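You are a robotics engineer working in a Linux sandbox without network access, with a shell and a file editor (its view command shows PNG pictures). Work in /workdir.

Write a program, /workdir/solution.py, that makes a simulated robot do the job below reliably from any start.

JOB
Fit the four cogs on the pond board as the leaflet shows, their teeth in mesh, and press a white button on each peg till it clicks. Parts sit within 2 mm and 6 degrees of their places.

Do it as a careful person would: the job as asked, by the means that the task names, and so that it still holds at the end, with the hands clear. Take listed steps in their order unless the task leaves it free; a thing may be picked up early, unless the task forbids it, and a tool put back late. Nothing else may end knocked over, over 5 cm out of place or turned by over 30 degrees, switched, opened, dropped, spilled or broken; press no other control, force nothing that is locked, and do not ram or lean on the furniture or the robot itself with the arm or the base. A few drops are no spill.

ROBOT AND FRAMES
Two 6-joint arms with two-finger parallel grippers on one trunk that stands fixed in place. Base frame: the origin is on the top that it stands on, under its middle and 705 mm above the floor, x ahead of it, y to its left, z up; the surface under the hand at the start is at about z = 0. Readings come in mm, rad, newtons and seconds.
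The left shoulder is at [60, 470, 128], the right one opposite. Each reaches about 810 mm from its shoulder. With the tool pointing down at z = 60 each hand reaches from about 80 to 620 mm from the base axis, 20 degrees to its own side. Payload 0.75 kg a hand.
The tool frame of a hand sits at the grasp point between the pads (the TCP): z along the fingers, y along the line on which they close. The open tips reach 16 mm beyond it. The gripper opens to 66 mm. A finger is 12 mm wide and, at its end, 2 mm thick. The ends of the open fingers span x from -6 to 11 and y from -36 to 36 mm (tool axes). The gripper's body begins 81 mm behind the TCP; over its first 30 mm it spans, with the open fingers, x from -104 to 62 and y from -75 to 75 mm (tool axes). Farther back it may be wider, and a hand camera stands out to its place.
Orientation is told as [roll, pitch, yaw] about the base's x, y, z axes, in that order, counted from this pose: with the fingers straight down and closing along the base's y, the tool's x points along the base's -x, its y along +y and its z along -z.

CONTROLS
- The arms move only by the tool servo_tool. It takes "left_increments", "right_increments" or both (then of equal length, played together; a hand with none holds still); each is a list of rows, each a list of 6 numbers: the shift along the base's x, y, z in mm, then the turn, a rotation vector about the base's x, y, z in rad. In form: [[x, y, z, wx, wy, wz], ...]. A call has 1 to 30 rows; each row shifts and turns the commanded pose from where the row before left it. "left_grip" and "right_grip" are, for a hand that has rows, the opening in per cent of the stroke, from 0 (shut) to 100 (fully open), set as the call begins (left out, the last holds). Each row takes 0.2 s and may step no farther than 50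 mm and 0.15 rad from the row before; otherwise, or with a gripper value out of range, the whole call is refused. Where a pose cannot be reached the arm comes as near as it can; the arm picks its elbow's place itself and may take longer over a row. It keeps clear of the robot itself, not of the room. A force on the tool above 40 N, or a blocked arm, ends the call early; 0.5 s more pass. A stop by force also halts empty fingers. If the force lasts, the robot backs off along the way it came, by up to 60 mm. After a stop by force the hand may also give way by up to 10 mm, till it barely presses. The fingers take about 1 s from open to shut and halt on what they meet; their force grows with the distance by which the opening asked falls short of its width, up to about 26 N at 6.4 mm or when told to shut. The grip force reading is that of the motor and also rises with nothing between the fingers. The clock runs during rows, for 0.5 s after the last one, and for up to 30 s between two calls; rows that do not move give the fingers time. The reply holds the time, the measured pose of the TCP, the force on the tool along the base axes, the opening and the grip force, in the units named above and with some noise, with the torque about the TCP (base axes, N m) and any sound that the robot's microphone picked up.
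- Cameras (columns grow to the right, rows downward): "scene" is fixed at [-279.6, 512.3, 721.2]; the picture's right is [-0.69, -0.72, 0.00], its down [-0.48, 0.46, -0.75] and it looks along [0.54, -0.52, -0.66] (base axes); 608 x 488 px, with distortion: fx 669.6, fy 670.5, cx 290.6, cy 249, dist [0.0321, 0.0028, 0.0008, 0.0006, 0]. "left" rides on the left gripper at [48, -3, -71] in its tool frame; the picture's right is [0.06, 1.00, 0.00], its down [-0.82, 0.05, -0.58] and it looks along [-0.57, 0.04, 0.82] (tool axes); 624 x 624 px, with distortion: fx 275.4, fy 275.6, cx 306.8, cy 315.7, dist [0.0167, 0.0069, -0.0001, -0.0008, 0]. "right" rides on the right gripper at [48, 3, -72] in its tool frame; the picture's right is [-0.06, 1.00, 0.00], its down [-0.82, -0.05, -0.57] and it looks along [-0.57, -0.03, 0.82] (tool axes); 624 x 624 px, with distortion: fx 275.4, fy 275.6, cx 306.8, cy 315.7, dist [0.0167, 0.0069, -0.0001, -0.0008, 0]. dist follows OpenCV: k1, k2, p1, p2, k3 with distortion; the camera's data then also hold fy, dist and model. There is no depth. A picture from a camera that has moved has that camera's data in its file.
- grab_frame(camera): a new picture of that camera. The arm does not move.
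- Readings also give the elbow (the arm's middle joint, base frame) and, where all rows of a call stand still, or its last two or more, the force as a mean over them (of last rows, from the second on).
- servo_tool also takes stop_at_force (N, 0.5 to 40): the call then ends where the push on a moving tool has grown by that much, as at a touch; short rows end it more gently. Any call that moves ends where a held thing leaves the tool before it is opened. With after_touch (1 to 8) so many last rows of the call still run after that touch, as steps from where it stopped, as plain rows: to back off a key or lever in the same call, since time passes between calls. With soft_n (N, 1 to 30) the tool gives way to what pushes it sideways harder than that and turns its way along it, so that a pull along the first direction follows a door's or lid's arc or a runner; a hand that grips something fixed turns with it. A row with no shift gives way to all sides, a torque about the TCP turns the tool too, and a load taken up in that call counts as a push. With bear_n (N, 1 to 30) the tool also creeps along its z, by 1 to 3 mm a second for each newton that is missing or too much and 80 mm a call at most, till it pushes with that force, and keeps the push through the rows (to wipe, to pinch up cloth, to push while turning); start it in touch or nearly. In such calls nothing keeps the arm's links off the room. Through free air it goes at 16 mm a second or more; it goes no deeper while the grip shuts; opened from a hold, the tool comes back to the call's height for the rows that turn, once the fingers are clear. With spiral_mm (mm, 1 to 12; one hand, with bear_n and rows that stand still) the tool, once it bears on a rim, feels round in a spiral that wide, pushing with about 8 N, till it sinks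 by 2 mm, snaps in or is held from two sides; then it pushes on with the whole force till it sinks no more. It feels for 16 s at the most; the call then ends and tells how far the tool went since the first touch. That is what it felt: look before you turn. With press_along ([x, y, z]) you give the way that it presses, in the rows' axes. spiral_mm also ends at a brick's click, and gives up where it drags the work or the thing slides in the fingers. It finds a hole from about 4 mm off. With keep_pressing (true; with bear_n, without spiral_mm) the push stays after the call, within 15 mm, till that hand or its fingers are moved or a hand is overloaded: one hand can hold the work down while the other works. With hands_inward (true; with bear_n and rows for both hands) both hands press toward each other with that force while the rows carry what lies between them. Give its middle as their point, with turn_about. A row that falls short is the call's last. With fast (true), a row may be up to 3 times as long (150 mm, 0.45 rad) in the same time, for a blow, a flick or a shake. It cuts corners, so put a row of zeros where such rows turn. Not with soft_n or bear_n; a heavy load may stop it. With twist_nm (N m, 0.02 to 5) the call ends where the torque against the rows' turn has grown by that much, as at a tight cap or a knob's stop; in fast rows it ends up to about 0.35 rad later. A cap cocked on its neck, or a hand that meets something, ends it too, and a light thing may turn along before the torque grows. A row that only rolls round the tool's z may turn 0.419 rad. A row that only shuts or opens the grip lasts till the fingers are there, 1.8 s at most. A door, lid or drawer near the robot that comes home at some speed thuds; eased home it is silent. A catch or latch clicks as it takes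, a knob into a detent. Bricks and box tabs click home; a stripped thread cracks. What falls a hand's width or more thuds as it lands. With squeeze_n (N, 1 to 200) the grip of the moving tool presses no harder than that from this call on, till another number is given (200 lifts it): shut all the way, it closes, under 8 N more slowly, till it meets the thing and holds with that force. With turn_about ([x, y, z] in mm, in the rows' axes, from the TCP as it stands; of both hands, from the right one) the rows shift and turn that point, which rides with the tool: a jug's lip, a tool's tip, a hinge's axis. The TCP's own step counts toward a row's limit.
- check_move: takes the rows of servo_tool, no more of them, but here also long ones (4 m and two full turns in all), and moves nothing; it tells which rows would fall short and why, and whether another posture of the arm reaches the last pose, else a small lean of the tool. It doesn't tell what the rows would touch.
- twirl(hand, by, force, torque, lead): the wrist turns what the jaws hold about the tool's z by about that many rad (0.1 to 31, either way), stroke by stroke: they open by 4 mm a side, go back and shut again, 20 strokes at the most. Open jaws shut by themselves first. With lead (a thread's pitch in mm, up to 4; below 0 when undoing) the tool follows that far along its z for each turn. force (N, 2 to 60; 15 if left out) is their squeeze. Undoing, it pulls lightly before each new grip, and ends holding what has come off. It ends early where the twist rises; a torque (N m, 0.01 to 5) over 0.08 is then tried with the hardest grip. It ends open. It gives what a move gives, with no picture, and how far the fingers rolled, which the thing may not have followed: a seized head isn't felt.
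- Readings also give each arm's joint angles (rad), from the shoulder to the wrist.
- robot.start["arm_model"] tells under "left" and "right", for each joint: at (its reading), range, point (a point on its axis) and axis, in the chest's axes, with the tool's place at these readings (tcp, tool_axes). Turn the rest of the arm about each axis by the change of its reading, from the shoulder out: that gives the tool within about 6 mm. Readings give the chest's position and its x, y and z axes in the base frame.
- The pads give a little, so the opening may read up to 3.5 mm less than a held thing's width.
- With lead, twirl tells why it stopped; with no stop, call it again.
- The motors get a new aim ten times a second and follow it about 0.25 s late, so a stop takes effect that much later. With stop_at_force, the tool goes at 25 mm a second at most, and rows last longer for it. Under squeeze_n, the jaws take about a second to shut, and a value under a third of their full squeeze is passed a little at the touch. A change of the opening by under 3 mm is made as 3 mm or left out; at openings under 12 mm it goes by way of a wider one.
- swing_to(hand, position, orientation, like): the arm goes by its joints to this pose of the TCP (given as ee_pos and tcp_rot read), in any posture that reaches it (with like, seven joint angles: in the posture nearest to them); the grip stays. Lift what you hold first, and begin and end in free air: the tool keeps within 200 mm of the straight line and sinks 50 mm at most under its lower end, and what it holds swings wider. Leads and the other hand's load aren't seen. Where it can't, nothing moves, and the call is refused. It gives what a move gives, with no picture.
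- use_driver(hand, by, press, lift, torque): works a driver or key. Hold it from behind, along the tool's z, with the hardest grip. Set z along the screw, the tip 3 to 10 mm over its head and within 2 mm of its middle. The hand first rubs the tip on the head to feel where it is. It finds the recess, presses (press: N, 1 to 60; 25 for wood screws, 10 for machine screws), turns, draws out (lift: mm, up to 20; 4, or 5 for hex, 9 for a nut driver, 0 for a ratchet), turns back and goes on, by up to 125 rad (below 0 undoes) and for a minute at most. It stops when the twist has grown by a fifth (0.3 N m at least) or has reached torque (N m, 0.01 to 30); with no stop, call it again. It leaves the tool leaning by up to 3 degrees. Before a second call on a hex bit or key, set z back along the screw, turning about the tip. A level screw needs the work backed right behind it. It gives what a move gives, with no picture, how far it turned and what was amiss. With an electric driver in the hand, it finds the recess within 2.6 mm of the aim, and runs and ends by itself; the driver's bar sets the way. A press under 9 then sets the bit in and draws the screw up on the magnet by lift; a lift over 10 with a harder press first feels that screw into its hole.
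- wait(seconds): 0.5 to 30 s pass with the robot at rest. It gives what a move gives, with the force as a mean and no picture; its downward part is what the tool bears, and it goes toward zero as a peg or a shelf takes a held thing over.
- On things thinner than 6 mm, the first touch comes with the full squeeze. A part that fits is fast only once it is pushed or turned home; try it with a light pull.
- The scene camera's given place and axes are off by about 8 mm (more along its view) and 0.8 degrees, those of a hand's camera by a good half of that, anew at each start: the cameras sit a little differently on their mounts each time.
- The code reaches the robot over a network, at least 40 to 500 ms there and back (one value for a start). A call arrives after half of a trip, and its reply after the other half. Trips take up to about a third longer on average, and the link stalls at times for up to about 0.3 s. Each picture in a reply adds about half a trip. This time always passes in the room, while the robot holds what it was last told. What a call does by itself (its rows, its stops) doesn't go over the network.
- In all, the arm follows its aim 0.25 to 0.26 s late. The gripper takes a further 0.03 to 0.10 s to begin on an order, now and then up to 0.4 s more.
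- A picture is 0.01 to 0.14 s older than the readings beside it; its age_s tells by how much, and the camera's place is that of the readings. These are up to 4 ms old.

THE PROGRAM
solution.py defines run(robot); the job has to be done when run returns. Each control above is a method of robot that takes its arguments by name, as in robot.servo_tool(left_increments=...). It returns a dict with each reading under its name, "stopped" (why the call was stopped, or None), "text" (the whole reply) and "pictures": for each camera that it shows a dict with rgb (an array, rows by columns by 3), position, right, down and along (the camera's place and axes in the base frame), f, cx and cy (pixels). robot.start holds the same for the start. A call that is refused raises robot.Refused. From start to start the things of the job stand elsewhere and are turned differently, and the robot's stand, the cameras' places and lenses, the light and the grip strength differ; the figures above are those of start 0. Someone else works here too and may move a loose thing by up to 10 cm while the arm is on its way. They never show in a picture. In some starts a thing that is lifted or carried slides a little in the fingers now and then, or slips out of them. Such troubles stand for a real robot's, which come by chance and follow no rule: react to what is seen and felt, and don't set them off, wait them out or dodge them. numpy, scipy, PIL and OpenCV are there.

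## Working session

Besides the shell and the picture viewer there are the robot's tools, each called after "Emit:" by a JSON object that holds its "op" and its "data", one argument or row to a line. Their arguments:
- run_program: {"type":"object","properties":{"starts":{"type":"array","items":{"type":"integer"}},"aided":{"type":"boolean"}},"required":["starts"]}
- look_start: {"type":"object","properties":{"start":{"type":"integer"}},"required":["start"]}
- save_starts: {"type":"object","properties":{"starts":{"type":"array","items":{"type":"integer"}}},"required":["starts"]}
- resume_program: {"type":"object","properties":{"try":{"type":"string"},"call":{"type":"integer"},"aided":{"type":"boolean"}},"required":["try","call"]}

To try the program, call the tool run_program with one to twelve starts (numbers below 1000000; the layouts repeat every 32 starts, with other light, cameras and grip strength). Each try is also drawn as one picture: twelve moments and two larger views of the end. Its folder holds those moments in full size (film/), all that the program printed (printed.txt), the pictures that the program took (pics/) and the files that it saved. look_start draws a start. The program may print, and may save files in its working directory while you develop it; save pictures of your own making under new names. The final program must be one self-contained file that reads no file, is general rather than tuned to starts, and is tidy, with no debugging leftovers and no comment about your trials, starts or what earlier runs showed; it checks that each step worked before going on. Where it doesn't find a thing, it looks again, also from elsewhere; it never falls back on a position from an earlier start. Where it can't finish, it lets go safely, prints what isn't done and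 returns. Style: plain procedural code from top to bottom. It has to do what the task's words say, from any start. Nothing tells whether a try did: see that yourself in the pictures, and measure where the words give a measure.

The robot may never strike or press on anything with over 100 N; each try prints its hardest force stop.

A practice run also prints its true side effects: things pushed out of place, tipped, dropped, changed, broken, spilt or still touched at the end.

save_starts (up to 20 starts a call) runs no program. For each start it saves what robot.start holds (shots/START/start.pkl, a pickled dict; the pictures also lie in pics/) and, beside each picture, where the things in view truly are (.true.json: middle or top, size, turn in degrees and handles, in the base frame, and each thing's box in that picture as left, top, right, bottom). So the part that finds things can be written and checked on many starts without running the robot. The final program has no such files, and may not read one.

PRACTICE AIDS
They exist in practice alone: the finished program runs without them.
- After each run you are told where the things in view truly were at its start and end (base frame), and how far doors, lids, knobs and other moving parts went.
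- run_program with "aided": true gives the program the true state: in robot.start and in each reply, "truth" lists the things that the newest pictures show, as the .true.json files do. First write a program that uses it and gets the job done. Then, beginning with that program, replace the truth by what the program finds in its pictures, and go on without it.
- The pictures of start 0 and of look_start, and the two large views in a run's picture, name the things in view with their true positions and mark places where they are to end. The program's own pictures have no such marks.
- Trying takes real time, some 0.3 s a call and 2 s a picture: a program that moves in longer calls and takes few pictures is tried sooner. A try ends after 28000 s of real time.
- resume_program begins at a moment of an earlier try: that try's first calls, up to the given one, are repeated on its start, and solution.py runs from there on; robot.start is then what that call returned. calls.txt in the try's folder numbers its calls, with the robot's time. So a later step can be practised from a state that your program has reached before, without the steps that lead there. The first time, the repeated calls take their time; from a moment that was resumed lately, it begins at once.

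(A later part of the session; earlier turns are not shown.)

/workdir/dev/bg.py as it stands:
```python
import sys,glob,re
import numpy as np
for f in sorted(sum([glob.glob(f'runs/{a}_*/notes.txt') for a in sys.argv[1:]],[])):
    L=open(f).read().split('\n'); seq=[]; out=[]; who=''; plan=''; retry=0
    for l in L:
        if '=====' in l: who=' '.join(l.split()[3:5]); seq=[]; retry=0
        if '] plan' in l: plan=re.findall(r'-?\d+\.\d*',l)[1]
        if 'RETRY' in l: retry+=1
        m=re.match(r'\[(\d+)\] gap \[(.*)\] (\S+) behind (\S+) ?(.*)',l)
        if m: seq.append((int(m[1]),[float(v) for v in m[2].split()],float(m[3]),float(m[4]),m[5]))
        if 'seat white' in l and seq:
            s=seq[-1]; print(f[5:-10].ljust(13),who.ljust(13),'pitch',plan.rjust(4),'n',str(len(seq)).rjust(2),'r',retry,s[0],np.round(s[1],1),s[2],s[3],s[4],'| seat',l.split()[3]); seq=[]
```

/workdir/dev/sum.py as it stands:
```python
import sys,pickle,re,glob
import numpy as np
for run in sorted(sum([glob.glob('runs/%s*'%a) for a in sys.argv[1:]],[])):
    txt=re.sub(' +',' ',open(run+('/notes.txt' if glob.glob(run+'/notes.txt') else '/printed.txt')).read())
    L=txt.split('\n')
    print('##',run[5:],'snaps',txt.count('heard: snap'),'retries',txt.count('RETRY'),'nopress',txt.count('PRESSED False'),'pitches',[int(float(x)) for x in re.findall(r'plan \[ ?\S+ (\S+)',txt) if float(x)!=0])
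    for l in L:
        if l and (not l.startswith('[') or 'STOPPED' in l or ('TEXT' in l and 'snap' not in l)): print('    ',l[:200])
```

Emit:
{"op": "run_program", "data": {
  "starts": [300,301,302,303,304,305,306,307,308,309,310,311]
}}

```text
start 300: the program ran to its end; ended at 744 s after 516 calls; force stops 0; side effects: none; picture: runs/020_start300/film.png
truly, at the start (base frame, mm): cog board middle [328.0, 48.0, 26.0], turned -88.0 degrees; red cog middle [302.0, 395.0, 20.0], turned 79.0 degrees; yellow cog middle [251.0, -143.0, 18.0], turned 20.0 degrees; blue cog middle [339.0, -187.0, 18.0], turned 64.0 degrees; green cog middle [310.0, 280.0, 18.0], turned 41.0 degrees; peg button middle [216.0, 386.0, 15.0], turned -91.0 degrees; peg button middle [220.0, 326.0, 15.0], turned -91.0 degrees; peg button middle [225.0, 266.0, 15.0], turned -91.0 degrees; peg button middle [257.0, -217.0, 15.0], turned -90.0 degrees; teal fish ball middle [478.0, 384.0, 52.0], turned -90.0 degrees; wooden play tray middle [266.0, 356.0, 7.0], turned -91.0 degrees; wooden play tray middle [293.0, -175.0, 7.0], turned -90.0 degrees; green and orange spiky ball middle [579.0, 369.0, 59.0], turned 11.0 degrees; leaflet middle [553.0, -12.0, 133.0], turned -82.0 degrees; clear scalloped dish middle [531.0, 408.0, 15.0], turned -90.0 degrees; pink and blue spiky ball middle [536.0, 469.0, 59.0], turned 13.0 degrees
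truly, at the end (base frame, mm): cog board middle [328.0, 48.0, 26.0], turned -88.0 degrees; red cog middle [317.0, 101.0, 33.0], turned -86.0 degrees; yellow cog middle [350.0, 55.0, 31.0], turned 56.0 degrees; blue cog middle [315.0, 20.0, 31.0], turned 103.0 degrees; green cog middle [356.0, -11.0, 31.0], turned 26.0 degrees; peg button middle [315.0, 21.0, 53.0], turned -120.0 degrees; peg button middle [349.0, 55.0, 53.0], turned -118.0 degrees; peg button middle [317.0, 101.0, 53.0], turned -107.0 degrees; peg button middle [356.0, -12.0, 53.0], turned -61.0 degrees; blue stacking ring middle [285.0, -370.0, 9.0], turned -90.0 degrees; wooden play tray middle [266.0, 356.0, 7.0], turned -91.0 degrees; red cube block middle [330.0, -440.0, 16.0], turned -90.0 degrees; blue cylinder block middle [308.0, -493.0, 19.0], turned -73.0 degrees; green stacking ring middle [365.0, -315.0, 9.0], turned -90.0 degrees; yellow triangle block middle [335.0, -543.0, 19.0], turned -56.0 degrees; teal fish ball middle [478.0, 384.0, 52.0], turned -90.0 degrees
truly, parts that move: shape sorter lid turns from 0 (shut) to 115 (open) degrees: -0 at the start, -0 to -0 on the way, -0 at the end
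The red part: the move was stopped.
All four cogs are on their pegs, and all four buttons have clicked.

start 301: the program ran to its end; ended at 531 s after 403 calls; force stops 0; side effects: none; picture: runs/020_start301/film.png
truly, at the start (base frame, mm): cog board middle [339.0, 46.0, 26.0], turned -83.0 degrees; red cog middle [326.0, 361.0, 20.0], turned 82.0 degrees; yellow cog middle [251.0, -143.0, 18.0], turned 20.0 degrees; blue cog middle [339.0, -187.0, 18.0], turned 64.0 degrees; green cog middle [338.0, 246.0, 18.0], turned 44.0 degrees; peg button middle [240.0, 348.0, 15.0], turned -88.0 degrees; peg button middle [246.0, 288.0, 15.0], turned -88.0 degrees; peg button middle [254.0, 229.0, 15.0], turned -88.0 degrees; peg button middle [257.0, -217.0, 15.0], turned -90.0 degrees; wooden play tray middle [293.0, -175.0, 7.0], turned -90.0 degrees; teal fish ball middle [478.0, 384.0, 52.0], turned -90.0 degrees; wooden play tray middle [291.0, 320.0, 7.0], turned -88.0 degrees; green and orange spiky ball middle [579.0, 369.0, 59.0], turned 11.0 degrees; leaflet middle [542.0, 40.0, 133.0], turned -89.0 degrees; green stacking ring middle [365.0, -315.0, 9.0], turned -90.0 degrees; clear scalloped dish middle [531.0, 408.0, 15.0], turned -90.0 degrees
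truly, at the end (base frame, mm): cog board middle [338.0, 45.0, 26.0], turned -83.0 degrees; red cog middle [324.0, 98.0, 33.0], turned -83.0 degrees; yellow cog middle [359.0, 54.0, 31.0], turned 60.0 degrees; blue cog middle [328.0, 17.0, 31.0], turned 106.0 degrees; green cog middle [372.0, -11.0, 31.0], turned 30.0 degrees; peg button middle [359.0, 54.0, 53.0], turned -113.0 degrees; peg button middle [324.0, 98.0, 53.0], turned -117.0 degrees; peg button middle [328.0, 17.0, 53.0], turned -116.0 degrees; peg button middle [372.0, -11.0, 53.0], turned -60.0 degrees; blue stacking ring middle [285.0, -370.0, 9.0], turned -90.0 degrees; red cube block middle [330.0, -440.0, 16.0], turned -90.0 degrees; wooden play tray middle [291.0, 320.0, 7.0], turned -88.0 degrees; blue cylinder block middle [308.0, -493.0, 19.0], turned -73.0 degrees; green stacking ring middle [365.0, -315.0, 9.0], turned -90.0 degrees; yellow triangle block middle [335.0, -543.0, 19.0], turned -56.0 degrees; shape sorter lid middle [463.0, -515.0, 89.0], turned to -0.0 degrees (shut 0.0, open 115.0)
truly, parts that move: shape sorter lid turns from 0 (shut) to 115 (open) degrees: -0 at the start, -0 to -0 on the way, -0 at the end; top grey drawer slides from 0 (shut) to 296 (open) mm: 0 at the start, 0 to 0 on the way, 0 at the end
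All four cogs are on their pegs, and all four buttons have clicked.

start 302: the program ran to its end; ended at 548 s after 407 calls; force stops 0; side effects: none; picture: runs/020_start302/film.png
truly, at the start (base frame, mm): cog board middle [257.0, 37.0, 26.0], turned 98.0 degrees; red cog middle [316.0, 371.0, 20.0], turned 84.0 degrees; yellow cog middle [251.0, -143.0, 18.0], turned 20.0 degrees; blue cog middle [339.0, -187.0, 18.0], turned 64.0 degrees; green cog middle [333.0, 257.0, 18.0], turned 46.0 degrees; peg button middle [231.0, 355.0, 15.0], turned -86.0 degrees; peg button middle [239.0, 296.0, 15.0], turned -86.0 degrees; peg button middle [249.0, 236.0, 15.0], turned -86.0 degrees; peg button middle [257.0, -217.0, 15.0], turned -90.0 degrees; leaflet middle [534.0, 37.0, 133.0], turned -87.0 degrees; wooden play tray middle [293.0, -175.0, 7.0], turned -90.0 degrees; wooden play tray middle [283.0, 329.0, 7.0], turned -86.0 degrees; teal fish ball middle [478.0, 384.0, 52.0], turned -90.0 degrees; green stacking ring middle [365.0, -315.0, 9.0], turned -90.0 degrees; green and orange spiky ball middle [579.0, 369.0, 59.0], turned 11.0 degrees; yellow stacking ring middle [500.0, -325.0, 61.0], turned -90.0 degrees
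truly, at the end (base frame, mm): cog board middle [257.0, 37.0, 26.0], turned 98.0 degrees; red cog middle [272.0, -15.0, 33.0], turned 99.0 degrees; yellow cog middle [236.0, 28.0, 31.0], turned 63.0 degrees; blue cog middle [267.0, 65.0, 31.0], turned 105.0 degrees; green cog middle [223.0, 93.0, 31.0], turned 3.0 degrees; peg button middle [267.0, 65.0, 53.0], turned -123.0 degrees; peg button middle [236.0, 28.0, 53.0], turned -119.0 degrees; peg button middle [222.0, 93.0, 53.0], turned -119.0 degrees; peg button middle [272.0, -16.0, 53.0], turned -58.0 degrees; blue stacking ring middle [285.0, -370.0, 9.0], turned -90.0 degrees; wooden play tray middle [283.0, 329.0, 7.0], turned -86.0 degrees; red cube block middle [330.0, -440.0, 16.0], turned -90.0 degrees; blue cylinder block middle [308.0, -493.0, 19.0], turned -73.0 degrees; green stacking ring middle [365.0, -315.0, 9.0], turned -90.0 degrees; yellow triangle block middle [335.0, -543.0, 19.0], turned -56.0 degrees; teal fish ball middle [478.0, 384.0, 52.0], turned -90.0 degrees
truly, parts that move: top grey drawer slides from 0 (shut) to 296 (open) mm: 0 at the start, 0 to 0 on the way, 0 at the end; shape sorter lid turns from 0 (shut) to 115 (open) degrees: -0 at the start, -0 to -0 on the way, -0 at the end; middle grey drawer slides from 0 (shut) to 296 (open) mm: 0 at the start, 0 to 0 on the way, 0 at the end
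All four cogs are on their pegs, and all four buttons have clicked.

start 303: the program ran to its end; ended at 503 s after 407 calls; force stops 0; side effects: none; picture: runs/020_start303/film.png
truly, at the start (base frame, mm): cog board middle [270.0, 59.0, 26.0], turned -16.0 degrees; red cog middle [329.0, 350.0, 20.0], turned 80.0 degrees; yellow cog middle [255.0, -143.0, 18.0], turned 23.0 degrees; blue cog middle [345.0, -183.0, 18.0], turned 67.0 degrees; green cog middle [338.0, 235.0, 18.0], turned 42.0 degrees; peg button middle [243.0, 340.0, 15.0], turned -90.0 degrees; peg button middle [247.0, 280.0, 15.0], turned -90.0 degrees; peg button middle [253.0, 220.0, 15.0], turned -90.0 degrees; peg button middle [265.0, -217.0, 15.0], turned -87.0 degrees; wooden play tray middle [298.0, -173.0, 7.0], turned -87.0 degrees; wooden play tray middle [293.0, 310.0, 7.0], turned -90.0 degrees; leaflet middle [548.0, -8.0, 133.0], turned -83.0 degrees; teal fish ball middle [478.0, 384.0, 52.0], turned -90.0 degrees; green stacking ring middle [365.0, -315.0, 9.0], turned -90.0 degrees; green and orange spiky ball middle [579.0, 369.0, 59.0], turned 11.0 degrees; yellow stacking ring middle [500.0, -325.0, 61.0], turned -90.0 degrees
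truly, at the end (base frame, mm): cog board middle [186.0, 46.0, 26.0], turned -11.0 degrees; red cog middle [131.0, 48.0, 33.0], turned -11.0 degrees; yellow cog middle [185.0, 68.0, 31.0], turned 61.0 degrees; blue cog middle [209.0, 26.0, 31.0], turned 100.0 degrees; green cog middle [250.0, 60.0, 31.0], turned 12.0 degrees; peg button middle [131.0, 48.0, 53.0], turned -130.0 degrees; peg button middle [184.0, 68.0, 53.0], turned -135.0 degrees; peg button middle [250.0, 60.0, 53.0], turned -121.0 degrees; peg button middle [209.0, 27.0, 53.0], turned -50.0 degrees; blue stacking ring middle [285.0, -370.0, 9.0], turned -90.0 degrees; wooden play tray middle [293.0, 310.0, 7.0], turned -90.0 degrees; red cube block middle [330.0, -440.0, 16.0], turned -90.0 degrees; blue cylinder block middle [308.0, -493.0, 19.0], turned -73.0 degrees; green stacking ring middle [365.0, -315.0, 9.0], turned -90.0 degrees; yellow triangle block middle [335.0, -543.0, 19.0], turned -56.0 degrees; teal fish ball middle [478.0, 384.0, 52.0], turned -90.0 degrees
truly, parts that move: left birch drawer slides from 0 (shut) to 304 (open) mm: 0 at the start, 0 to 0 on the way, 0 at the end; shape sorter lid turns from 0 (shut) to 115 (open) degrees: -0 at the start, -0 to -0 on the way, -0 at the end
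All four cogs are on their pegs, and all four buttons have clicked.

start 304: the program ran to its end; ended at 646 s after 421 calls; force stops 0; side effects: none; picture: runs/020_start304/film.png
truly, at the start (base frame, mm): cog board middle [335.0, 101.0, 26.0], turned -92.0 degrees; red cog middle [318.0, 433.0, 20.0], turned 79.0 degrees; yellow cog middle [251.0, -94.0, 18.0], turned 24.0 degrees; blue cog middle [341.0, -132.0, 18.0], turned 68.0 degrees; green cog middle [325.0, 318.0, 18.0], turned 41.0 degrees; peg button middle [232.0, 425.0, 15.0], turned -91.0 degrees; peg button middle [235.0, 365.0, 15.0], turned -91.0 degrees; peg button middle [240.0, 305.0, 15.0], turned -91.0 degrees; peg button middle [262.0, -167.0, 15.0], turned -86.0 degrees; shape sorter lid middle [463.0, -465.0, 89.0], turned to -0.0 degrees (shut 0.0, open 115.0); shape sorter box middle [465.0, -465.0, 43.0], turned -90.0 degrees; yellow triangle block middle [335.0, -493.0, 19.0], turned -56.0 degrees; blue cylinder block middle [308.0, -443.0, 19.0], turned -73.0 degrees; red cube block middle [330.0, -390.0, 16.0], turned -90.0 degrees; green hexagon block middle [308.0, -549.0, 19.0], turned -39.0 degrees; yellow stacking ring middle [500.0, -275.0, 61.0], turned -90.0 degrees
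truly, at the end (base frame, mm): cog board middle [335.0, 101.0, 26.0], turned -92.0 degrees; red cog middle [329.0, 155.0, 33.0], turned -92.0 degrees; yellow cog middle [358.0, 106.0, 31.0], turned 15.0 degrees; blue cog middle [320.0, 75.0, 31.0], turned 95.0 degrees; green cog middle [359.0, 39.0, 31.0], turned 23.0 degrees; peg button middle [320.0, 75.0, 53.0], turned -119.0 degrees; peg button middle [357.0, 106.0, 53.0], turned -116.0 degrees; peg button middle [329.0, 155.0, 53.0], turned -115.0 degrees; peg button middle [359.0, 40.0, 53.0], turned -56.0 degrees; wooden play tray middle [281.0, 394.0, 7.0], turned -91.0 degrees; red cube block middle [330.0, -390.0, 16.0], turned -90.0 degrees; blue cylinder block middle [308.0, -443.0, 19.0], turned -73.0 degrees; blue stacking ring middle [285.0, -320.0, 9.0], turned -90.0 degrees; yellow triangle block middle [335.0, -493.0, 19.0], turned -56.0 degrees; green stacking ring middle [365.0, -265.0, 9.0], turned -90.0 degrees; shape sorter lid middle [463.0, -465.0, 89.0], turned to -0.0 degrees (shut 0.0, open 115.0)
truly, parts that move: shape sorter lid turns from 0 (shut) to 115 (open) degrees: -0 at the start, -0 to -0 on the way, -0 at the end; left birch drawer slides from 0 (shut) to 304 (open) mm: 0 at the start, 0 to 0 on the way, 0 at the end; top grey drawer slides from 0 (shut) to 296 (open) mm: 0 at the start, 0 to 0 on the way, 0 at the end
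All four cogs are on their pegs, and all four buttons have clicked.

start 305: the program ran to its end; ended at 567 s after 416 calls; force stops 0; side effects: none; picture: runs/020_start305/film.png
truly, at the start (base frame, mm): cog board middle [261.0, 50.0, 26.0], turned -89.0 degrees; red cog middle [330.0, 370.0, 20.0], turned 77.0 degrees; yellow cog middle [273.0, -133.0, 18.0], turned 16.0 degrees; blue cog middle [358.0, -182.0, 18.0], turned 60.0 degrees; green cog middle [334.0, 255.0, 18.0], turned 39.0 degrees; peg button middle [243.0, 364.0, 15.0], turned -93.0 degrees; peg button middle [245.0, 304.0, 15.0], turned -93.0 degrees; peg button middle [248.0, 244.0, 15.0], turned -93.0 degrees; peg button middle [274.0, -207.0, 15.0], turned -94.0 degrees; wooden play tray middle [313.0, -167.0, 7.0], turned -94.0 degrees; leaflet middle [540.0, -25.0, 133.0], turned -90.0 degrees; green stacking ring middle [365.0, -315.0, 9.0], turned -90.0 degrees; yellow stacking ring middle [500.0, -325.0, 61.0], turned -90.0 degrees; orange stacking ring middle [500.0, -325.0, 43.0], turned -90.0 degrees; wooden play tray middle [292.0, 332.0, 7.0], turned -93.0 degrees; red stacking ring middle [500.0, -325.0, 25.0], turned -90.0 degrees
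truly, at the end (base frame, mm): cog board middle [261.0, 49.0, 26.0], turned -89.0 degrees; red cog middle [252.0, 103.0, 33.0], turned -89.0 degrees; yellow cog middle [283.0, 56.0, 31.0], turned 55.0 degrees; blue cog middle [247.0, 23.0, 31.0], turned 100.0 degrees; green cog middle [288.0, -10.0, 31.0], turned -4.0 degrees; peg button middle [247.0, 23.0, 53.0], turned -130.0 degrees; peg button middle [252.0, 103.0, 53.0], turned -124.0 degrees; peg button middle [283.0, 56.0, 53.0], turned -123.0 degrees; peg button middle [288.0, -11.0, 53.0], turned -61.0 degrees; blue stacking ring middle [285.0, -370.0, 9.0], turned -90.0 degrees; wooden play tray middle [292.0, 332.0, 7.0], turned -93.0 degrees; red cube block middle [330.0, -440.0, 16.0], turned -90.0 degrees; blue cylinder block middle [308.0, -493.0, 19.0], turned -73.0 degrees; green stacking ring middle [365.0, -315.0, 9.0], turned -90.0 degrees; yellow triangle block middle [335.0, -543.0, 19.0], turned -56.0 degrees; shape sorter lid middle [463.0, -515.0, 89.0], turned to -0.0 degrees (shut 0.0, open 115.0)
truly, parts that move: shape sorter lid turns from 0 (shut) to 115 (open) degrees: -0 at the start, -0 to -0 on the way, -0 at the end; top grey drawer slides from 0 (shut) to 296 (open) mm: 0 at the start, 0 to 0 on the way, 0 at the end
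All four cogs are on their pegs, and all four buttons have clicked.

start 306: the program ran to its end; ended at 483 s after 425 calls; force stops 0; side effects: none; picture: runs/020_start306/film.png
truly, at the start (base frame, mm): cog board middle [306.0, 48.0, 26.0], turned -152.0 degrees; red cog middle [317.0, 370.0, 20.0], turned 76.0 degrees; yellow cog middle [251.0, -143.0, 18.0], turned 20.0 degrees; blue cog middle [339.0, -187.0, 18.0], turned 64.0 degrees; green cog middle [317.0, 255.0, 18.0], turned 38.0 degrees; peg button middle [230.0, 367.0, 15.0], turned -94.0 degrees; peg button middle [230.0, 307.0, 15.0], turned -94.0 degrees; peg button middle [231.0, 247.0, 15.0], turned -94.0 degrees; peg button middle [257.0, -217.0, 15.0], turned -90.0 degrees; wooden play tray middle [293.0, -175.0, 7.0], turned -90.0 degrees; wooden play tray middle [278.0, 333.0, 7.0], turned -94.0 degrees; teal fish ball middle [478.0, 384.0, 52.0], turned -90.0 degrees; leaflet middle [595.0, 0.0, 133.0], turned -87.0 degrees; green stacking ring middle [365.0, -315.0, 9.0], turned -90.0 degrees; yellow stacking ring middle [500.0, -325.0, 61.0], turned -90.0 degrees; blue stacking ring middle [285.0, -370.0, 9.0], turned -90.0 degrees
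truly, at the end (base frame, mm): cog board middle [306.0, 48.0, 26.0], turned -152.0 degrees; red cog middle [350.0, 81.0, 33.0], turned -152.0 degrees; yellow cog middle [321.0, 32.0, 31.0], turned 63.0 degrees; blue cog middle [276.0, 48.0, 31.0], turned 88.0 degrees; green cog middle [265.0, -3.0, 31.0], turned -10.0 degrees; peg button middle [321.0, 32.0, 53.0], turned -124.0 degrees; peg button middle [276.0, 48.0, 53.0], turned -124.0 degrees; peg button middle [350.0, 80.0, 53.0], turned -125.0 degrees; peg button middle [265.0, -3.0, 53.0], turned -56.0 degrees; blue stacking ring middle [285.0, -370.0, 9.0], turned -90.0 degrees; wooden play tray middle [278.0, 333.0, 7.0], turned -94.0 degrees; red cube block middle [330.0, -440.0, 16.0], turned -90.0 degrees; green stacking ring middle [365.0, -315.0, 9.0], turned -90.0 degrees; blue cylinder block middle [308.0, -493.0, 19.0], turned -73.0 degrees; yellow triangle block middle [335.0, -543.0, 19.0], turned -56.0 degrees; teal fish ball middle [478.0, 384.0, 52.0], turned -90.0 degrees
truly, parts that move: shape sorter lid turns from 0 (shut) to 115 (open) degrees: -0 at the start, -0 to -0 on the way, -0 at the end
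All four cogs are on their pegs, and all four buttons have clicked.

start 307: the program ran to its end; ended at 553 s after 433 calls; force stops 0; side effects: none; picture: runs/020_start307/film.png
truly, at the start (base frame, mm): cog board middle [251.0, 68.0, 26.0], turned 3.0 degrees; red cog middle [334.0, 363.0, 20.0], turned 79.0 degrees; yellow cog middle [249.0, -133.0, 18.0], turned 36.0 degrees; blue cog middle [346.0, -151.0, 18.0], turned 80.0 degrees; green cog middle [341.0, 248.0, 18.0], turned 41.0 degrees; peg button middle [248.0, 354.0, 15.0], turned -91.0 degrees; peg button middle [251.0, 294.0, 15.0], turned -91.0 degrees; peg button middle [256.0, 234.0, 15.0], turned -91.0 degrees; peg button middle [276.0, -203.0, 15.0], turned -74.0 degrees; teal fish ball middle [478.0, 384.0, 52.0], turned -90.0 degrees; green and orange spiky ball middle [579.0, 369.0, 59.0], turned 11.0 degrees; pink and blue spiky ball middle [536.0, 469.0, 59.0], turned 13.0 degrees; wooden play tray middle [298.0, 323.0, 7.0], turned -91.0 degrees; clear scalloped dish middle [531.0, 408.0, 15.0], turned -90.0 degrees; wooden play tray middle [299.0, -152.0, 7.0], turned -74.0 degrees; grey plush raccoon middle [720.0, 326.0, 90.0]
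truly, at the end (base frame, mm): cog board middle [252.0, 67.0, 26.0], turned 3.0 degrees; red cog middle [199.0, 56.0, 33.0], turned 3.0 degrees; yellow cog middle [245.0, 89.0, 31.0], turned 109.0 degrees; blue cog middle [279.0, 54.0, 31.0], turned 115.0 degrees; green cog middle [311.0, 96.0, 31.0], turned 25.0 degrees; peg button middle [311.0, 96.0, 53.0], turned -125.0 degrees; peg button middle [198.0, 56.0, 53.0], turned -131.0 degrees; peg button middle [245.0, 89.0, 53.0], turned -121.0 degrees; peg button middle [279.0, 54.0, 53.0], turned -41.0 degrees; blue stacking ring middle [285.0, -370.0, 9.0], turned -90.0 degrees; wooden play tray middle [298.0, 323.0, 7.0], turned -91.0 degrees; red cube block middle [330.0, -440.0, 16.0], turned -90.0 degrees; blue cylinder block middle [308.0, -493.0, 19.0], turned -73.0 degrees; green stacking ring middle [365.0, -315.0, 9.0], turned -90.0 degrees; teal fish ball middle [478.0, 384.0, 52.0], turned -90.0 degrees; yellow triangle block middle [335.0, -543.0, 19.0], turned -56.0 degrees
truly, parts that move: shape sorter lid turns from 0 (shut) to 115 (open) degrees: -0 at the start, -0 to -0 on the way, -0 at the end; top grey drawer slides from 0 (shut) to 296 (open) mm: 0 at the start, 0 to 0 on the way, 0 at the end
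All four cogs are on their pegs, and all four buttons have clicked.

start 308: the program ran to its end; ended at 603 s after 449 calls; force stops 0; side effects: none; picture: runs/020_start308/film.png
truly, at the start (base frame, mm): cog board middle [316.0, 47.0, 26.0], turned -96.0 degrees; red cog middle [307.0, 363.0, 20.0], turned 83.0 degrees; yellow cog middle [249.0, -140.0, 18.0], turned 18.0 degrees; blue cog middle [336.0, -186.0, 18.0], turned 62.0 degrees; green cog middle [321.0, 249.0, 18.0], turned 45.0 degrees; peg button middle [221.0, 349.0, 15.0], turned -87.0 degrees; peg button middle [228.0, 290.0, 15.0], turned -87.0 degrees; peg button middle [237.0, 230.0, 15.0], turned -87.0 degrees; peg button middle [253.0, -214.0, 15.0], turned -92.0 degrees; wooden play tray middle [290.0, -173.0, 7.0], turned -92.0 degrees; leaflet middle [609.0, -13.0, 133.0], turned -89.0 degrees; wooden play tray middle [273.0, 322.0, 7.0], turned -87.0 degrees; green stacking ring middle [365.0, -315.0, 9.0], turned -90.0 degrees; yellow stacking ring middle [500.0, -325.0, 61.0], turned -90.0 degrees; teal fish ball middle [478.0, 384.0, 52.0], turned -90.0 degrees; orange stacking ring middle [500.0, -325.0, 43.0], turned -90.0 degrees
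truly, at the end (base frame, mm): cog board middle [316.0, 47.0, 26.0], turned -96.0 degrees; red cog middle [313.0, 102.0, 33.0], turned -97.0 degrees; yellow cog middle [338.0, 50.0, 31.0], turned 47.0 degrees; blue cog middle [298.0, 22.0, 31.0], turned 90.0 degrees; green cog middle [335.0, -16.0, 31.0], turned 18.0 degrees; peg button middle [338.0, 51.0, 53.0], turned -115.0 degrees; peg button middle [314.0, 102.0, 53.0], turned -114.0 degrees; peg button middle [299.0, 22.0, 53.0], turned -117.0 degrees; peg button middle [335.0, -16.0, 53.0], turned -64.0 degrees; blue stacking ring middle [285.0, -370.0, 9.0], turned -90.0 degrees; wooden play tray middle [273.0, 322.0, 7.0], turned -87.0 degrees; red cube block middle [330.0, -440.0, 16.0], turned -90.0 degrees; blue cylinder block middle [308.0, -493.0, 19.0], turned -73.0 degrees; green stacking ring middle [365.0, -315.0, 9.0], turned -90.0 degrees; yellow triangle block middle [335.0, -543.0, 19.0], turned -56.0 degrees; teal fish ball middle [478.0, 384.0, 52.0], turned -90.0 degrees
truly, parts that move: left birch drawer slides from 0 (shut) to 304 (open) mm: 0 at the start, 0 to 0 on the way, 0 at the end; shape sorter lid turns from 0 (shut) to 115 (open) degrees: -0 at the start, -0 to -0 on the way, -0 at the end; top grey drawer slides from 0 (shut) to 296 (open) mm: 0 at the start, 0 to 0 on the way, 0 at the end
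All four cogs are on their pegs, and all four buttons have clicked.

start 309: the program ran to its end; ended at 585 s after 425 calls; force stops 0; side effects: none; picture: runs/020_start309/film.png
truly, at the start (base frame, mm): cog board middle [237.0, 25.0, 26.0], turned -6.0 degrees; red cog middle [324.0, 317.0, 20.0], turned 77.0 degrees; yellow cog middle [255.0, -139.0, 18.0], turned 18.0 degrees; blue cog middle [342.0, -186.0, 18.0], turned 62.0 degrees; green cog middle [326.0, 202.0, 18.0], turned 39.0 degrees; peg button middle [237.0, 312.0, 15.0], turned -93.0 degrees; peg button middle [238.0, 252.0, 15.0], turned -93.0 degrees; peg button middle [240.0, 191.0, 15.0], turned -93.0 degrees; peg button middle [259.0, -213.0, 15.0], turned -92.0 degrees; wooden play tray middle [296.0, -172.0, 7.0], turned -92.0 degrees; wooden play tray middle [285.0, 279.0, 7.0], turned -93.0 degrees; leaflet middle [560.0, 41.0, 133.0], turned -89.0 degrees; green stacking ring middle [365.0, -315.0, 9.0], turned -90.0 degrees; yellow stacking ring middle [500.0, -325.0, 61.0], turned -90.0 degrees; orange stacking ring middle [500.0, -325.0, 43.0], turned -90.0 degrees; teal fish ball middle [478.0, 384.0, 52.0], turned -90.0 degrees
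truly, at the end (base frame, mm): cog board middle [236.0, 26.0, 26.0], turned -6.0 degrees; red cog middle [181.0, 23.0, 33.0], turned -5.0 degrees; yellow cog middle [232.0, 48.0, 31.0], turned 64.0 degrees; blue cog middle [260.0, 9.0, 31.0], turned 106.0 degrees; green cog middle [298.0, 46.0, 31.0], turned 17.0 degrees; peg button middle [232.0, 48.0, 53.0], turned -130.0 degrees; peg button middle [298.0, 46.0, 53.0], turned -124.0 degrees; peg button middle [181.0, 23.0, 53.0], turned -131.0 degrees; peg button middle [261.0, 9.0, 53.0], turned -60.0 degrees; blue stacking ring middle [285.0, -370.0, 9.0], turned -90.0 degrees; red cube block middle [330.0, -440.0, 16.0], turned -90.0 degrees; wooden play tray middle [285.0, 279.0, 7.0], turned -93.0 degrees; green stacking ring middle [365.0, -315.0, 9.0], turned -90.0 degrees; blue cylinder block middle [308.0, -493.0, 19.0], turned -73.0 degrees; yellow triangle block middle [335.0, -543.0, 19.0], turned -56.0 degrees; wooden play tray middle [297.0, -172.0, 7.0], turned -92.0 degrees
truly, parts that move: left birch drawer slides from 0 (shut) to 304 (open) mm: 0 at the start, 0 to 0 on the way, 0 at the end; shape sorter lid turns from 0 (shut) to 115 (open) degrees: -0 at the start, -0 to -0 on the way, -0 at the end
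All four cogs are on their pegs, and all four buttons have clicked.

start 310: the program ran to its end; ended at 517 s after 415 calls; force stops 0; side effects: none; picture: runs/020_start310/film.png
truly, at the start (base frame, mm): cog board middle [324.0, 40.0, 26.0], turned 7.0 degrees; red cog middle [308.0, 382.0, 20.0], turned 86.0 degrees; yellow cog middle [251.0, -143.0, 18.0], turned 20.0 degrees; blue cog middle [339.0, -187.0, 18.0], turned 64.0 degrees; green cog middle [329.0, 268.0, 18.0], turned 48.0 degrees; peg button middle [224.0, 363.0, 15.0], turned -84.0 degrees; peg button middle [234.0, 304.0, 15.0], turned -84.0 degrees; peg button middle [245.0, 245.0, 15.0], turned -84.0 degrees; peg button middle [257.0, -217.0, 15.0], turned -90.0 degrees; wooden play tray middle [293.0, -175.0, 7.0], turned -90.0 degrees; wooden play tray middle [276.0, 338.0, 7.0], turned -84.0 degrees; teal fish ball middle [478.0, 384.0, 52.0], turned -90.0 degrees; leaflet middle [589.0, -14.0, 133.0], turned -99.0 degrees; green and orange spiky ball middle [579.0, 369.0, 59.0], turned 11.0 degrees; green stacking ring middle [365.0, -315.0, 9.0], turned -90.0 degrees; clear scalloped dish middle [531.0, 408.0, 15.0], turned -90.0 degrees
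truly, at the end (base frame, mm): cog board middle [324.0, 40.0, 26.0], turned 7.0 degrees; red cog middle [271.0, 25.0, 33.0], turned 9.0 degrees; yellow cog middle [315.0, 61.0, 31.0], turned 76.0 degrees; blue cog middle [352.0, 29.0, 31.0], turned 94.0 degrees; green cog middle [381.0, 73.0, 31.0], turned 29.0 degrees; peg button middle [271.0, 25.0, 53.0], turned -116.0 degrees; peg button middle [380.0, 73.0, 53.0], turned -106.0 degrees; peg button middle [315.0, 61.0, 53.0], turned -112.0 degrees; peg button middle [352.0, 29.0, 53.0], turned -63.0 degrees; blue stacking ring middle [285.0, -370.0, 9.0], turned -90.0 degrees; wooden play tray middle [276.0, 338.0, 7.0], turned -84.0 degrees; red cube block middle [330.0, -440.0, 16.0], turned -90.0 degrees; green stacking ring middle [365.0, -315.0, 9.0], turned -90.0 degrees; blue cylinder block middle [308.0, -493.0, 19.0], turned -73.0 degrees; yellow triangle block middle [335.0, -543.0, 19.0], turned -56.0 degrees; teal fish ball middle [478.0, 384.0, 52.0], turned -90.0 degrees
truly, parts that move: shape sorter lid turns from 0 (shut) to 115 (open) degrees: -0 at the start, -0 to -0 on the way, -0 at the end; top grey drawer slides from 0 (shut) to 296 (open) mm: 0 at the start, 0 to 0 on the way, 0 at the end
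All four cogs are on their pegs, and all four buttons have clicked.

start 311: the program ran to its end; ended at 501 s after 419 calls; force stops 0; side effects: none; picture: runs/020_start311/film.png
truly, at the start (base frame, mm): cog board middle [323.0, 51.0, 26.0], turned -88.0 degrees; red cog middle [314.0, 367.0, 20.0], turned 84.0 degrees; yellow cog middle [278.0, -136.0, 18.0], turned 17.0 degrees; blue cog middle [364.0, -184.0, 18.0], turned 61.0 degrees; green cog middle [331.0, 253.0, 18.0], turned 46.0 degrees; peg button middle [229.0, 351.0, 15.0], turned -86.0 degrees; peg button middle [237.0, 291.0, 15.0], turned -86.0 degrees; peg button middle [247.0, 232.0, 15.0], turned -86.0 degrees; peg button middle [281.0, -210.0, 15.0], turned -93.0 degrees; wooden play tray middle [319.0, -170.0, 7.0], turned -93.0 degrees; wooden play tray middle [281.0, 324.0, 7.0], turned -86.0 degrees; teal fish ball middle [478.0, 384.0, 52.0], turned -90.0 degrees; leaflet middle [613.0, -35.0, 133.0], turned -90.0 degrees; green and orange spiky ball middle [579.0, 369.0, 59.0], turned 11.0 degrees; green stacking ring middle [365.0, -315.0, 9.0], turned -90.0 degrees; clear scalloped dish middle [531.0, 408.0, 15.0], turned -90.0 degrees
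truly, at the end (base frame, mm): cog board middle [322.0, 50.0, 26.0], turned -89.0 degrees; red cog middle [313.0, 104.0, 33.0], turned -89.0 degrees; yellow cog middle [344.0, 57.0, 31.0], turned 55.0 degrees; blue cog middle [309.0, 24.0, 31.0], turned 99.0 degrees; green cog middle [350.0, -9.0, 31.0], turned 26.0 degrees; peg button middle [309.0, 24.0, 53.0], turned -115.0 degrees; peg button middle [344.0, 57.0, 53.0], turned -113.0 degrees; peg button middle [313.0, 104.0, 53.0], turned -114.0 degrees; peg button middle [350.0, -9.0, 53.0], turned -65.0 degrees; blue stacking ring middle [285.0, -370.0, 9.0], turned -90.0 degrees; wooden play tray middle [281.0, 324.0, 7.0], turned -86.0 degrees; red cube block middle [330.0, -440.0, 16.0], turned -90.0 degrees; blue cylinder block middle [308.0, -493.0, 19.0], turned -73.0 degrees; green stacking ring middle [365.0, -315.0, 9.0], turned -90.0 degrees; teal fish ball middle [478.0, 384.0, 52.0], turned -90.0 degrees; yellow triangle block middle [335.0, -543.0, 19.0], turned -56.0 degrees
truly, parts that move: shape sorter lid turns from 0 (shut) to 115 (open) degrees: -0 at the start, -0 to -0 on the way, -0 at the end
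All four cogs are on their pegs, and all four buttons have clicked.
```

```bash
cd /workdir && python3 dev/sum.py 020; grep -n -B12 -A45 "STOPPED" runs/020_start300/notes.txt | cut -c1-220 | head -120; ls runs/020_start300
```

```text
## 020_start300 snaps 4 retries 0 nopress 0 pitches [-12]
     [58] STOPPED stopped in row 5 (left hand): the held thing left the tool; the commanded pose is now the measured one
     [58] TEXT stopped in row 5 (left hand): the held thing left the tool; the commanded pose is now the measured one
     The red part: the move was stopped.
     All four cogs are on their pegs, and all four buttons have clicked.
## 020_start301 snaps 4 retries 0 nopress 0 pitches [-12, -6]
     All four cogs are on their pegs, and all four buttons have clicked.
## 020_start302 snaps 4 retries 0 nopress 0 pitches [-6]
     All four cogs are on their pegs, and all four buttons have clicked.
## 020_start303 snaps 4 retries 0 nopress 0 pitches []
     All four cogs are on their pegs, and all four buttons have clicked.
## 020_start304 snaps 4 retries 0 nopress 0 pitches [-12, -12, -12]
     All four cogs are on their pegs, and all four buttons have clicked.
## 020_start305 snaps 4 retries 0 nopress 0 pitches [-6]
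     All four cogs are on their pegs, and all four buttons have clicked.
## 020_start306 snaps 4 retries 0 nopress 0 pitches []
     All four cogs are on their pegs, and all four buttons have clicked.
## 020_start307 snaps 4 retries 1 nopress 0 pitches [-6, -6, -6]
     All four cogs are on their pegs, and all four buttons have clicked.
## 020_start308 snaps 4 retries 0 nopress 0 pitches [-12]
     All four cogs are on their pegs, and all four buttons have clicked.
## 020_start309 snaps 4 retries 0 nopress 0 pitches []
     All four cogs are on their pegs, and all four buttons have clicked.
## 020_start310 snaps 4 retries 0 nopress 0 pitches [-6, -6, -6]
     All four cogs are on their pegs, and all four buttons have clicked.
## 020_start311 snaps 4 retries 0 nopress 0 pitches [-12]
     All four cogs are on their pegs, and all four buttons have clicked.
70-[45] parts blue []
71-[45] parts green [(0.73, [302.5, 288.0, 2.9], 1)]
72-[45] parts white [(0.96, [216.2, 272.2, 4.9], 0), (0.87, [209.7, 332.8, 5.0], 0), (0.81, [205.3, 393.2, 4.9], 0), (0.22, [358.1, -17.6, 6.0], 0), (0.21, [294.1, 540.0, 6.0], 0)]
73-[45] [('yellow', 0.79, [243.0, -141.0, 6.0]), ('blue', 0.7, [333.0, -185.0, 6.0]), ('white', 0.82, [250.0, -215.0, 5.0]), ('green', 0.88, [302.0, 289.0, 6.0]), ('red', 0.84, [291.0, 403.0, 6.0]), ('white', 0.81, [205.
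74-[45] ===== red left red 0 [291.49 402.99   5.83]
75-[48] parts red [(0.79, [290.9, 401.7, 5.4], 0)]
76-[48] plan [ 90.     0.   -77.09]
77-[51] parts red [(0.81, [292.2, 401.5, 5.7], 0)]
78-[53] descent [ 1.43 -0.24 -0.48] [-0.8, -1.5, 4.0]
79-[55] width 20.7 [1.05 0.4  0.16]
80-[55] at grasp [0] [ 3.41  1.21 27.65]
81-[57] held 0.8 [ 3.74  0.27 26.81] [ 0.33  0.27 -0.84 -0.03  0.25 -0.09]
82:[58] STOPPED stopped in row 5 (left hand): the held thing left the tool; the commanded pose is now the measured one
83-[58] TEXT stopped in row 5 (left hand): the held thing left the tool; the commanded pose is now the measured one
84-The red part: the move was stopped.
85-[64] board 0 [0. 0. 0. 0. 0. 0.]
86-[64] parts red [(0.82, [291.4, 399.1, 5.1], 0)]
87-[64] parts yellow []
88-[64] parts blue []
89-[64] parts green []
90-[64] parts white [(0.76, [205.8, 390.6, 5.5], 0), (0.67, [209.9, 330.2, 5.2], 0)]
91-[64] ===== red left red 0 [291.38 399.1    5.13]
92-[67] board 0 [0. 0. 0. 0. 0. 0.]
93-[67] parts red [(0.82, [290.1, 399.9, 5.5], 0)]
94-[69] board 0 [0. 0. 0. 0. 0. 0.]
95-[69] parts red [(0.81, [290.0, 399.9, 5.6], 0)]
96-[69] plan [100.     0.   -72.01]
97-[74] board 0 [0. 0. 0. 0. 0. 0.]
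98-[74] parts red [(0.81, [291.7, 399.5, 5.6], 0)]
99-[76] descent [1.52 0.7  1.01] [1.1, -0.3, 5.3]
100-[78] width 20.7 [-0.77  0.58 -0.5 ]
101-[78] at grasp [0] [ 3.69 -0.63 27.  ]
102-[80] held 0.81 [ 3.86  0.28 25.83] [ 0.17  0.28 -1.17 -0.37 -0.04  0.04]
103-[85] board 284 [ 0.09  0.29  0.1  -0.06  0.01 -0.  ]
104-[85] held 0.67 [ 3.92  0.2  25.75] [ 0.05 -0.07 -0.08 -0.05  0.46  0.01]
105-[87] board 320 [-0.47 -0.12 -0.22 -0.02 -0.   -0.02]
106-[87] held 0.62 [ 3.86  0.23 25.78] [-0.06  0.02  0.03 -0.02 -0.13 -0.02]
107-[91] lag 26.0 [-1.03 -0.1  26.52] [1.2, -1.6, 3.3]
108-[92] lag 14.5 [-0.35  0.48 16.3 ] [3.7, -2.2, 4.4]
109-[93] lag -1.0 [0.1  0.5  2.61] [3.0, -3.2, 10.7]
110-[94] board 325 [ 0.03 -0.37  0.27  0.05  0.05  0.02]
111-[94] cog gap [-0.1   0.49  1.12]
112-[98] board 595 [ 0.19  0.27  0.24 -0.05 -0.01 -0.  ]
113-[98] seat red 0.7 [-0.22  0.07  1.93] [ 0.22 -0.08] 2.91
114-[98] ===== yellow right yellow 0 [ 243.46 -140.84    6.01]
115-[104] board 269 [ 0.62  0.97 -0.46 -0.03  0.06 -0.12]
116-[104] parts yellow [(0.66, [244.7, -143.5, 7.8], 2)]
117-[106] board 243 [ 0.55  0.37 -0.13 -0.01  0.05 -0.05]
118-[106] parts yellow [(0.68, [244.9, -143.1, 7.1], 2)]
119-[106] plan [  0.   -12.    30.71]
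120-[110] board 84 [ 0.55  0.11  0.04 -0.01 -0.01  0.05]
121-[110] parts yellow [(0.67, [245.2, -142.9, 7.3], 0)]
122-[112] descent [-1.08 -1.11  0.18] [0.9, 0.6, 4.5]
123-[114] width 20.7 [-0.5  1.1 -0.7]
124-[114] at grasp [0] [ 5.94 -1.08 27.37]
125-[116] held 0.87 [ 5.16 -0.19 27.81] [-0.78 -0.19  0.44 -0.3   0.09 -0.08]
126-[120] board 455 [-1.19 -1.91  1.01 -0.    0.08  0.17]
127-[120] held 0.85 [ 5.23 -0.22 28.  ] [ 0.07 -0.04  0.19  0.44  0.62  0.29]
calls.txt
film
film.png
log.pkl
notes.txt
pics
printed.txt
solution.py
```

```bash
cd /workdir && python3 dev/bg.py 020; grep -h "angle" runs/020*/notes.txt | awk '{print $3,$4}' | sort -k1,1 -k2,2n | tr '\n' ';'; echo; grep -h descent runs/020*/notes.txt | head -100 | cut -c1-100 | awk 'NR%4==0'
```

```text
020_start300  left red      pitch   0. n 10 r 0 245 [ 0.3  0.3 -4.1] -2.74 2.29  | seat 1.0
020_start300  left yellow   pitch   0. n 13 r 0 313 [ 0.2 -0.1 -2.6] -2.55 3.02  | seat 0.85
020_start300  left blue     pitch   0. n  7 r 0 365 [-0.1  0.3 -4.4] -4.43 0.0  | seat 1.0
020_start300  right green   pitch   0. n 14 r 0 437 [-0.2 -0.4 -2.1] -2.11 4.02  | seat 1.0
020_start301  left red      pitch   0. n  7 r 0 192 [ 0.6 -0.3 -1.6] -1.42 2.25  | seat 1.0
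020_start301  left yellow   pitch   0. n 10 r 0 249 [ 0.4  0.2 -5.8] -5.44 0.43  | seat 0.97
020_start301  right green   pitch   0. n 10 r 0 308 [ 0.2  0.  -2.1] -1.79 3.48  | seat 1.0
020_start301  left blue     pitch   0. n 10 r 0 368 [ 0.2  0.2 -4.3] -4.29 1.9  | seat 1.0
020_start302  left green    pitch   0. n 11 r 0 211 [ 0.5 -0.4 -1.6] -1.61 3.01  | seat 1.0
020_start302  left blue     pitch   0. n  8 r 0 263 [ 0.6 -0.5 -2.3] -2.19 2.41  | seat 0.99
020_start302  left yellow   pitch   0. n  9 r 0 318 [ 0.3 -0.2 -1.4] -1.38 2.32  | seat 0.97
020_start302  right red     pitch   0. n  7 r 0 376 [ 0.7 -0.4 -5.6] -5.29 0.0  | seat 1.0
020_start303  left yellow   pitch   0. n  9 r 0 207 [ 0.3  0.2 -1.7] -1.33 2.18  | seat 0.84
020_start303  left red      pitch   0. n  9 r 0 262 [ 0.1 -0.2 -4.3] -4.3 0.36  | seat 0.97
020_start303  left green    pitch   0. n 12 r 0 322 [ 0.1  0.1 -3.4] -3.28 2.68  | seat 0.99
020_start303  right blue    pitch   0. n  6 r 0 378 [ 0.2 -0.2 -3. ] -2.97 3.1  | seat 0.99
020_start304  left red      pitch   0. n 12 r 0 205 [ 0.2  0.4 -2.1] -2.13 3.0  | seat 1.0
020_start304  left yellow   pitch   0. n 10 r 0 268 [-0.1 -0.  -1.8] -1.82 2.5  | seat 0.98
020_start304  left blue     pitch   0. n 10 r 0 331 [ 0.5 -0.  -4.1] -4.12 2.2  | seat 1.0
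020_start304  right green   pitch -12. n  7 r 0 386 [-0.1 -0.1 -6.3] -6.26 1.01  | seat 0.99
020_start305  left red      pitch   0. n  9 r 0 204 [ 0.1  0.  -2. ] -1.85 2.19  | seat 1.0
020_start305  left yellow   pitch   0. n  8 r 0 257 [ 0.7 -0.2 -4.9] -4.86 0.3  | seat 0.61
020_start305  left blue     pitch   0. n  9 r 0 310 [ 0.4 -0.2 -4.8] -4.8 1.89  | seat 1.0
020_start305  right green   pitch   0. n  7 r 0 361 [ 0.1 -0.3 -6. ] -5.74 0.0  | seat 1.0
020_start306  left blue     pitch   0. n 11 r 0 209 [-0.2 -0.2 -1.9] -1.74 2.2  | seat 1.0
020_start306  left red      pitch   0. n 11 r 0 267 [ 0.3 -0.1 -3.6] -3.64 3.1  | seat 1.0
020_start306  left yellow   pitch   0. n 11 r 0 326 [ 0.1  0.3 -3.6] -3.58 2.62  | seat 0.96
020_start306  right green   pitch   0. n 12 r 0 389 [ 0.3 -0.1 -2.4] -2.34 3.17  | seat 1.0
020_start307  left yellow   pitch   0. n  8 r 0 221 [ 0.3 -0.2 -1.7] -1.74 2.03  | seat 0.97
020_start307  left red      pitch   0. n  9 r 0 275 [ 0.5 -0.1 -2. ] -1.64 2.01  | seat 1.0
020_start307  left green    pitch   0. n  8 r 0 327 [ 0.2  0.2 -5.1] -4.96 1.55  | seat 1.0
020_start307  right blue    pitch  -6. n 16 r 0 399 [ 0.1 -0.3 -4.4] -4.28 2.51  | seat 1.0
020_start308  left red      pitch   0. n 12 r 0 209 [ 0.8  0.2 -5.1] -5.09 0.61  | seat 1.0
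020_start308  left yellow   pitch   0. n  9 r 0 263 [ 0.3  0.3 -2.5] -2.34 3.03  | seat 0.8
020_start308  left blue     pitch   0. n 10 r 0 320 [ 0.   0.  -4.2] -4.08 3.09  | seat 1.0
020_start308  right green   pitch   0. n  9 r 0 376 [ 0.  -0.2 -5.6] -5.51 0.0  | seat 1.0
020_start309  left yellow   pitch   0. n  9 r 0 213 [ 0.1  0.5 -1.6] -1.63 2.3  | seat 0.75
020_start309  left red      pitch   0. n  8 r 0 267 [ 0.3 -0.1 -3.3] -3.33 2.0  | seat 1.0
020_start309  left green    pitch   0. n  9 r 0 320 [ 0.6 -0.2 -2.4] -2.45 2.67  | seat 1.0
020_start309  right blue    pitch   0. n 14 r 0 391 [ 0.4 -0.3 -3.6] -3.3 3.81  | seat 1.0
020_start310  left yellow   pitch   0. n  9 r 0 204 [ 0.4  0.2 -4.5] -4.38 1.72  | seat 0.95
020_start310  left red      pitch   0. n  7 r 0 253 [ 0.3 -0.2 -4.9] -4.78 0.06  | seat 1.0
020_start310  left green    pitch   0. n 10 r 0 308 [-0.1  0.3 -1.8] -1.62 2.9  | seat 1.0
020_start310  right blue    pitch  -6. n 14 r 0 376 [-0.   0.2 -1.5] -1.39 4.78  | seat 1.0
020_start311  left red      pitch   0. n  8 r 0 206 [ 0.6  0.6 -5.2] -4.27 0.33  | seat 1.0
020_start311  left yellow   pitch   0. n 12 r 0 268 [ 0.6  0.1 -3. ] -2.91 2.98  | seat 0.82
020_start311  left blue     pitch   0. n  9 r 0 325 [ 0.1  0.  -1.9] -1.87 3.0  | seat 1.0
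020_start311  right green   pitch   0. n  9 r 0 382 [ 0.4  0.2 -4.9] -4.77 0.11  | seat 1.0
blue -1.98;blue -0.84;blue -0.77;blue -0.61;blue 0.62;blue 0.71;blue 0.85;blue 1.13;blue 1.55;blue 1.8;blue 1.82;blue 2.93;green -5.81;green -3.99;green -2.35;green -2.07;green -1.47;green -0.85;green -0.66;green -0.66;green 0.17;green 0.3;green 0.32;green 0.81;green 0.81;green 1.22;green 6.78;red -0.6;red -0.52;red -0.23;red -0.14;red 0.01;red 0.04;red 0.07;red 0.52;red 0.59;red 0.63;red 1.16;red 2.94;yellow -5.3;yellow -2.91;yellow -2.01;yellow -1.77;yellow -0.95;yellow -0.86;yellow -0.28;yellow -0.22;yellow -0.06;yellow 0.06;yellow 0.44;yellow 0.91;yellow 1.11;yellow 5.1;
[144] descent [-0.16 -1.15  0.31] [1.3, 1.5, 3.5]
[342] descent [-1.   -0.42 -0.63] [-0.2, 0.3, 3.7]
[48] descent [-1.09 -0.12 -1.08] [1.0, 0.0, 4.1]
[169] descent [ 0.27 -0.36 -0.25] [0.3, -0.9, 4.0]
[48] descent [ 0.3  -0.24 -0.98] [0.3, -0.2, 4.3]
[179] descent [0.33 0.37 1.37] [-0.4, -0.4, 3.3]
[54] descent [-0.84 -0.83  0.52] [1.8, 0.1, 3.9]
[180] descent [ 0.99  1.35 -1.56] [2.5, -0.9, 5.0]
[49] descent [-0.29 -0.9  -0.32] [0.3, 0.6, 4.3]
[172] descent [ 0.39  0.08 -0.15] [1.0, -1.0, 4.4]
[48] descent [-0.94  0.76  0.02] [-0.4, -1.0, 3.2]
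[177] descent [-1.55 -0.94  0.09] [2.4, -0.8, 4.7]
[406] descent [-0.31 -0.08 -1.03] [1.5, 1.6, 3.8]
[146] descent [ 0.51  0.11 -0.76] [2.6, -1.4, 6.8]
[356] descent [ 0.84 -1.33  1.38] [0.9, 0.2, 4.1]
[148] descent [-0.5   0.32  0.07] [1.5, -1.0, 4.4]
[356] descent [ 1.33 -0.01 -1.44] [0.6, 1.9, 3.8]
[144] descent [-0.18  0.4  -0.55] [0.4, 0.1, 7.4]
[349] descent [-0.33 -0.2  -0.58] [1.3, 0.4, 2.8]
[86] descent [-0.6   0.12  0.92] [0.7, 1.9, 3.8]
[242] descent [-0.32 -0.63  1.08] [1.1, -1.8, 3.3]
[80] descent [-0.67 -0.75 -0.35] [-0.1, 0.3, 4.2]
[230] descent [-0.08 -0.36  0.21] [0.1, -0.9, 3.9]
[82] descent [-0.15  0.13  0.04] [2.8, 0.8, 3.7]
[235] descent [ 0.33 -1.85 -0.02] [1.3, -0.3, 4.1]
```

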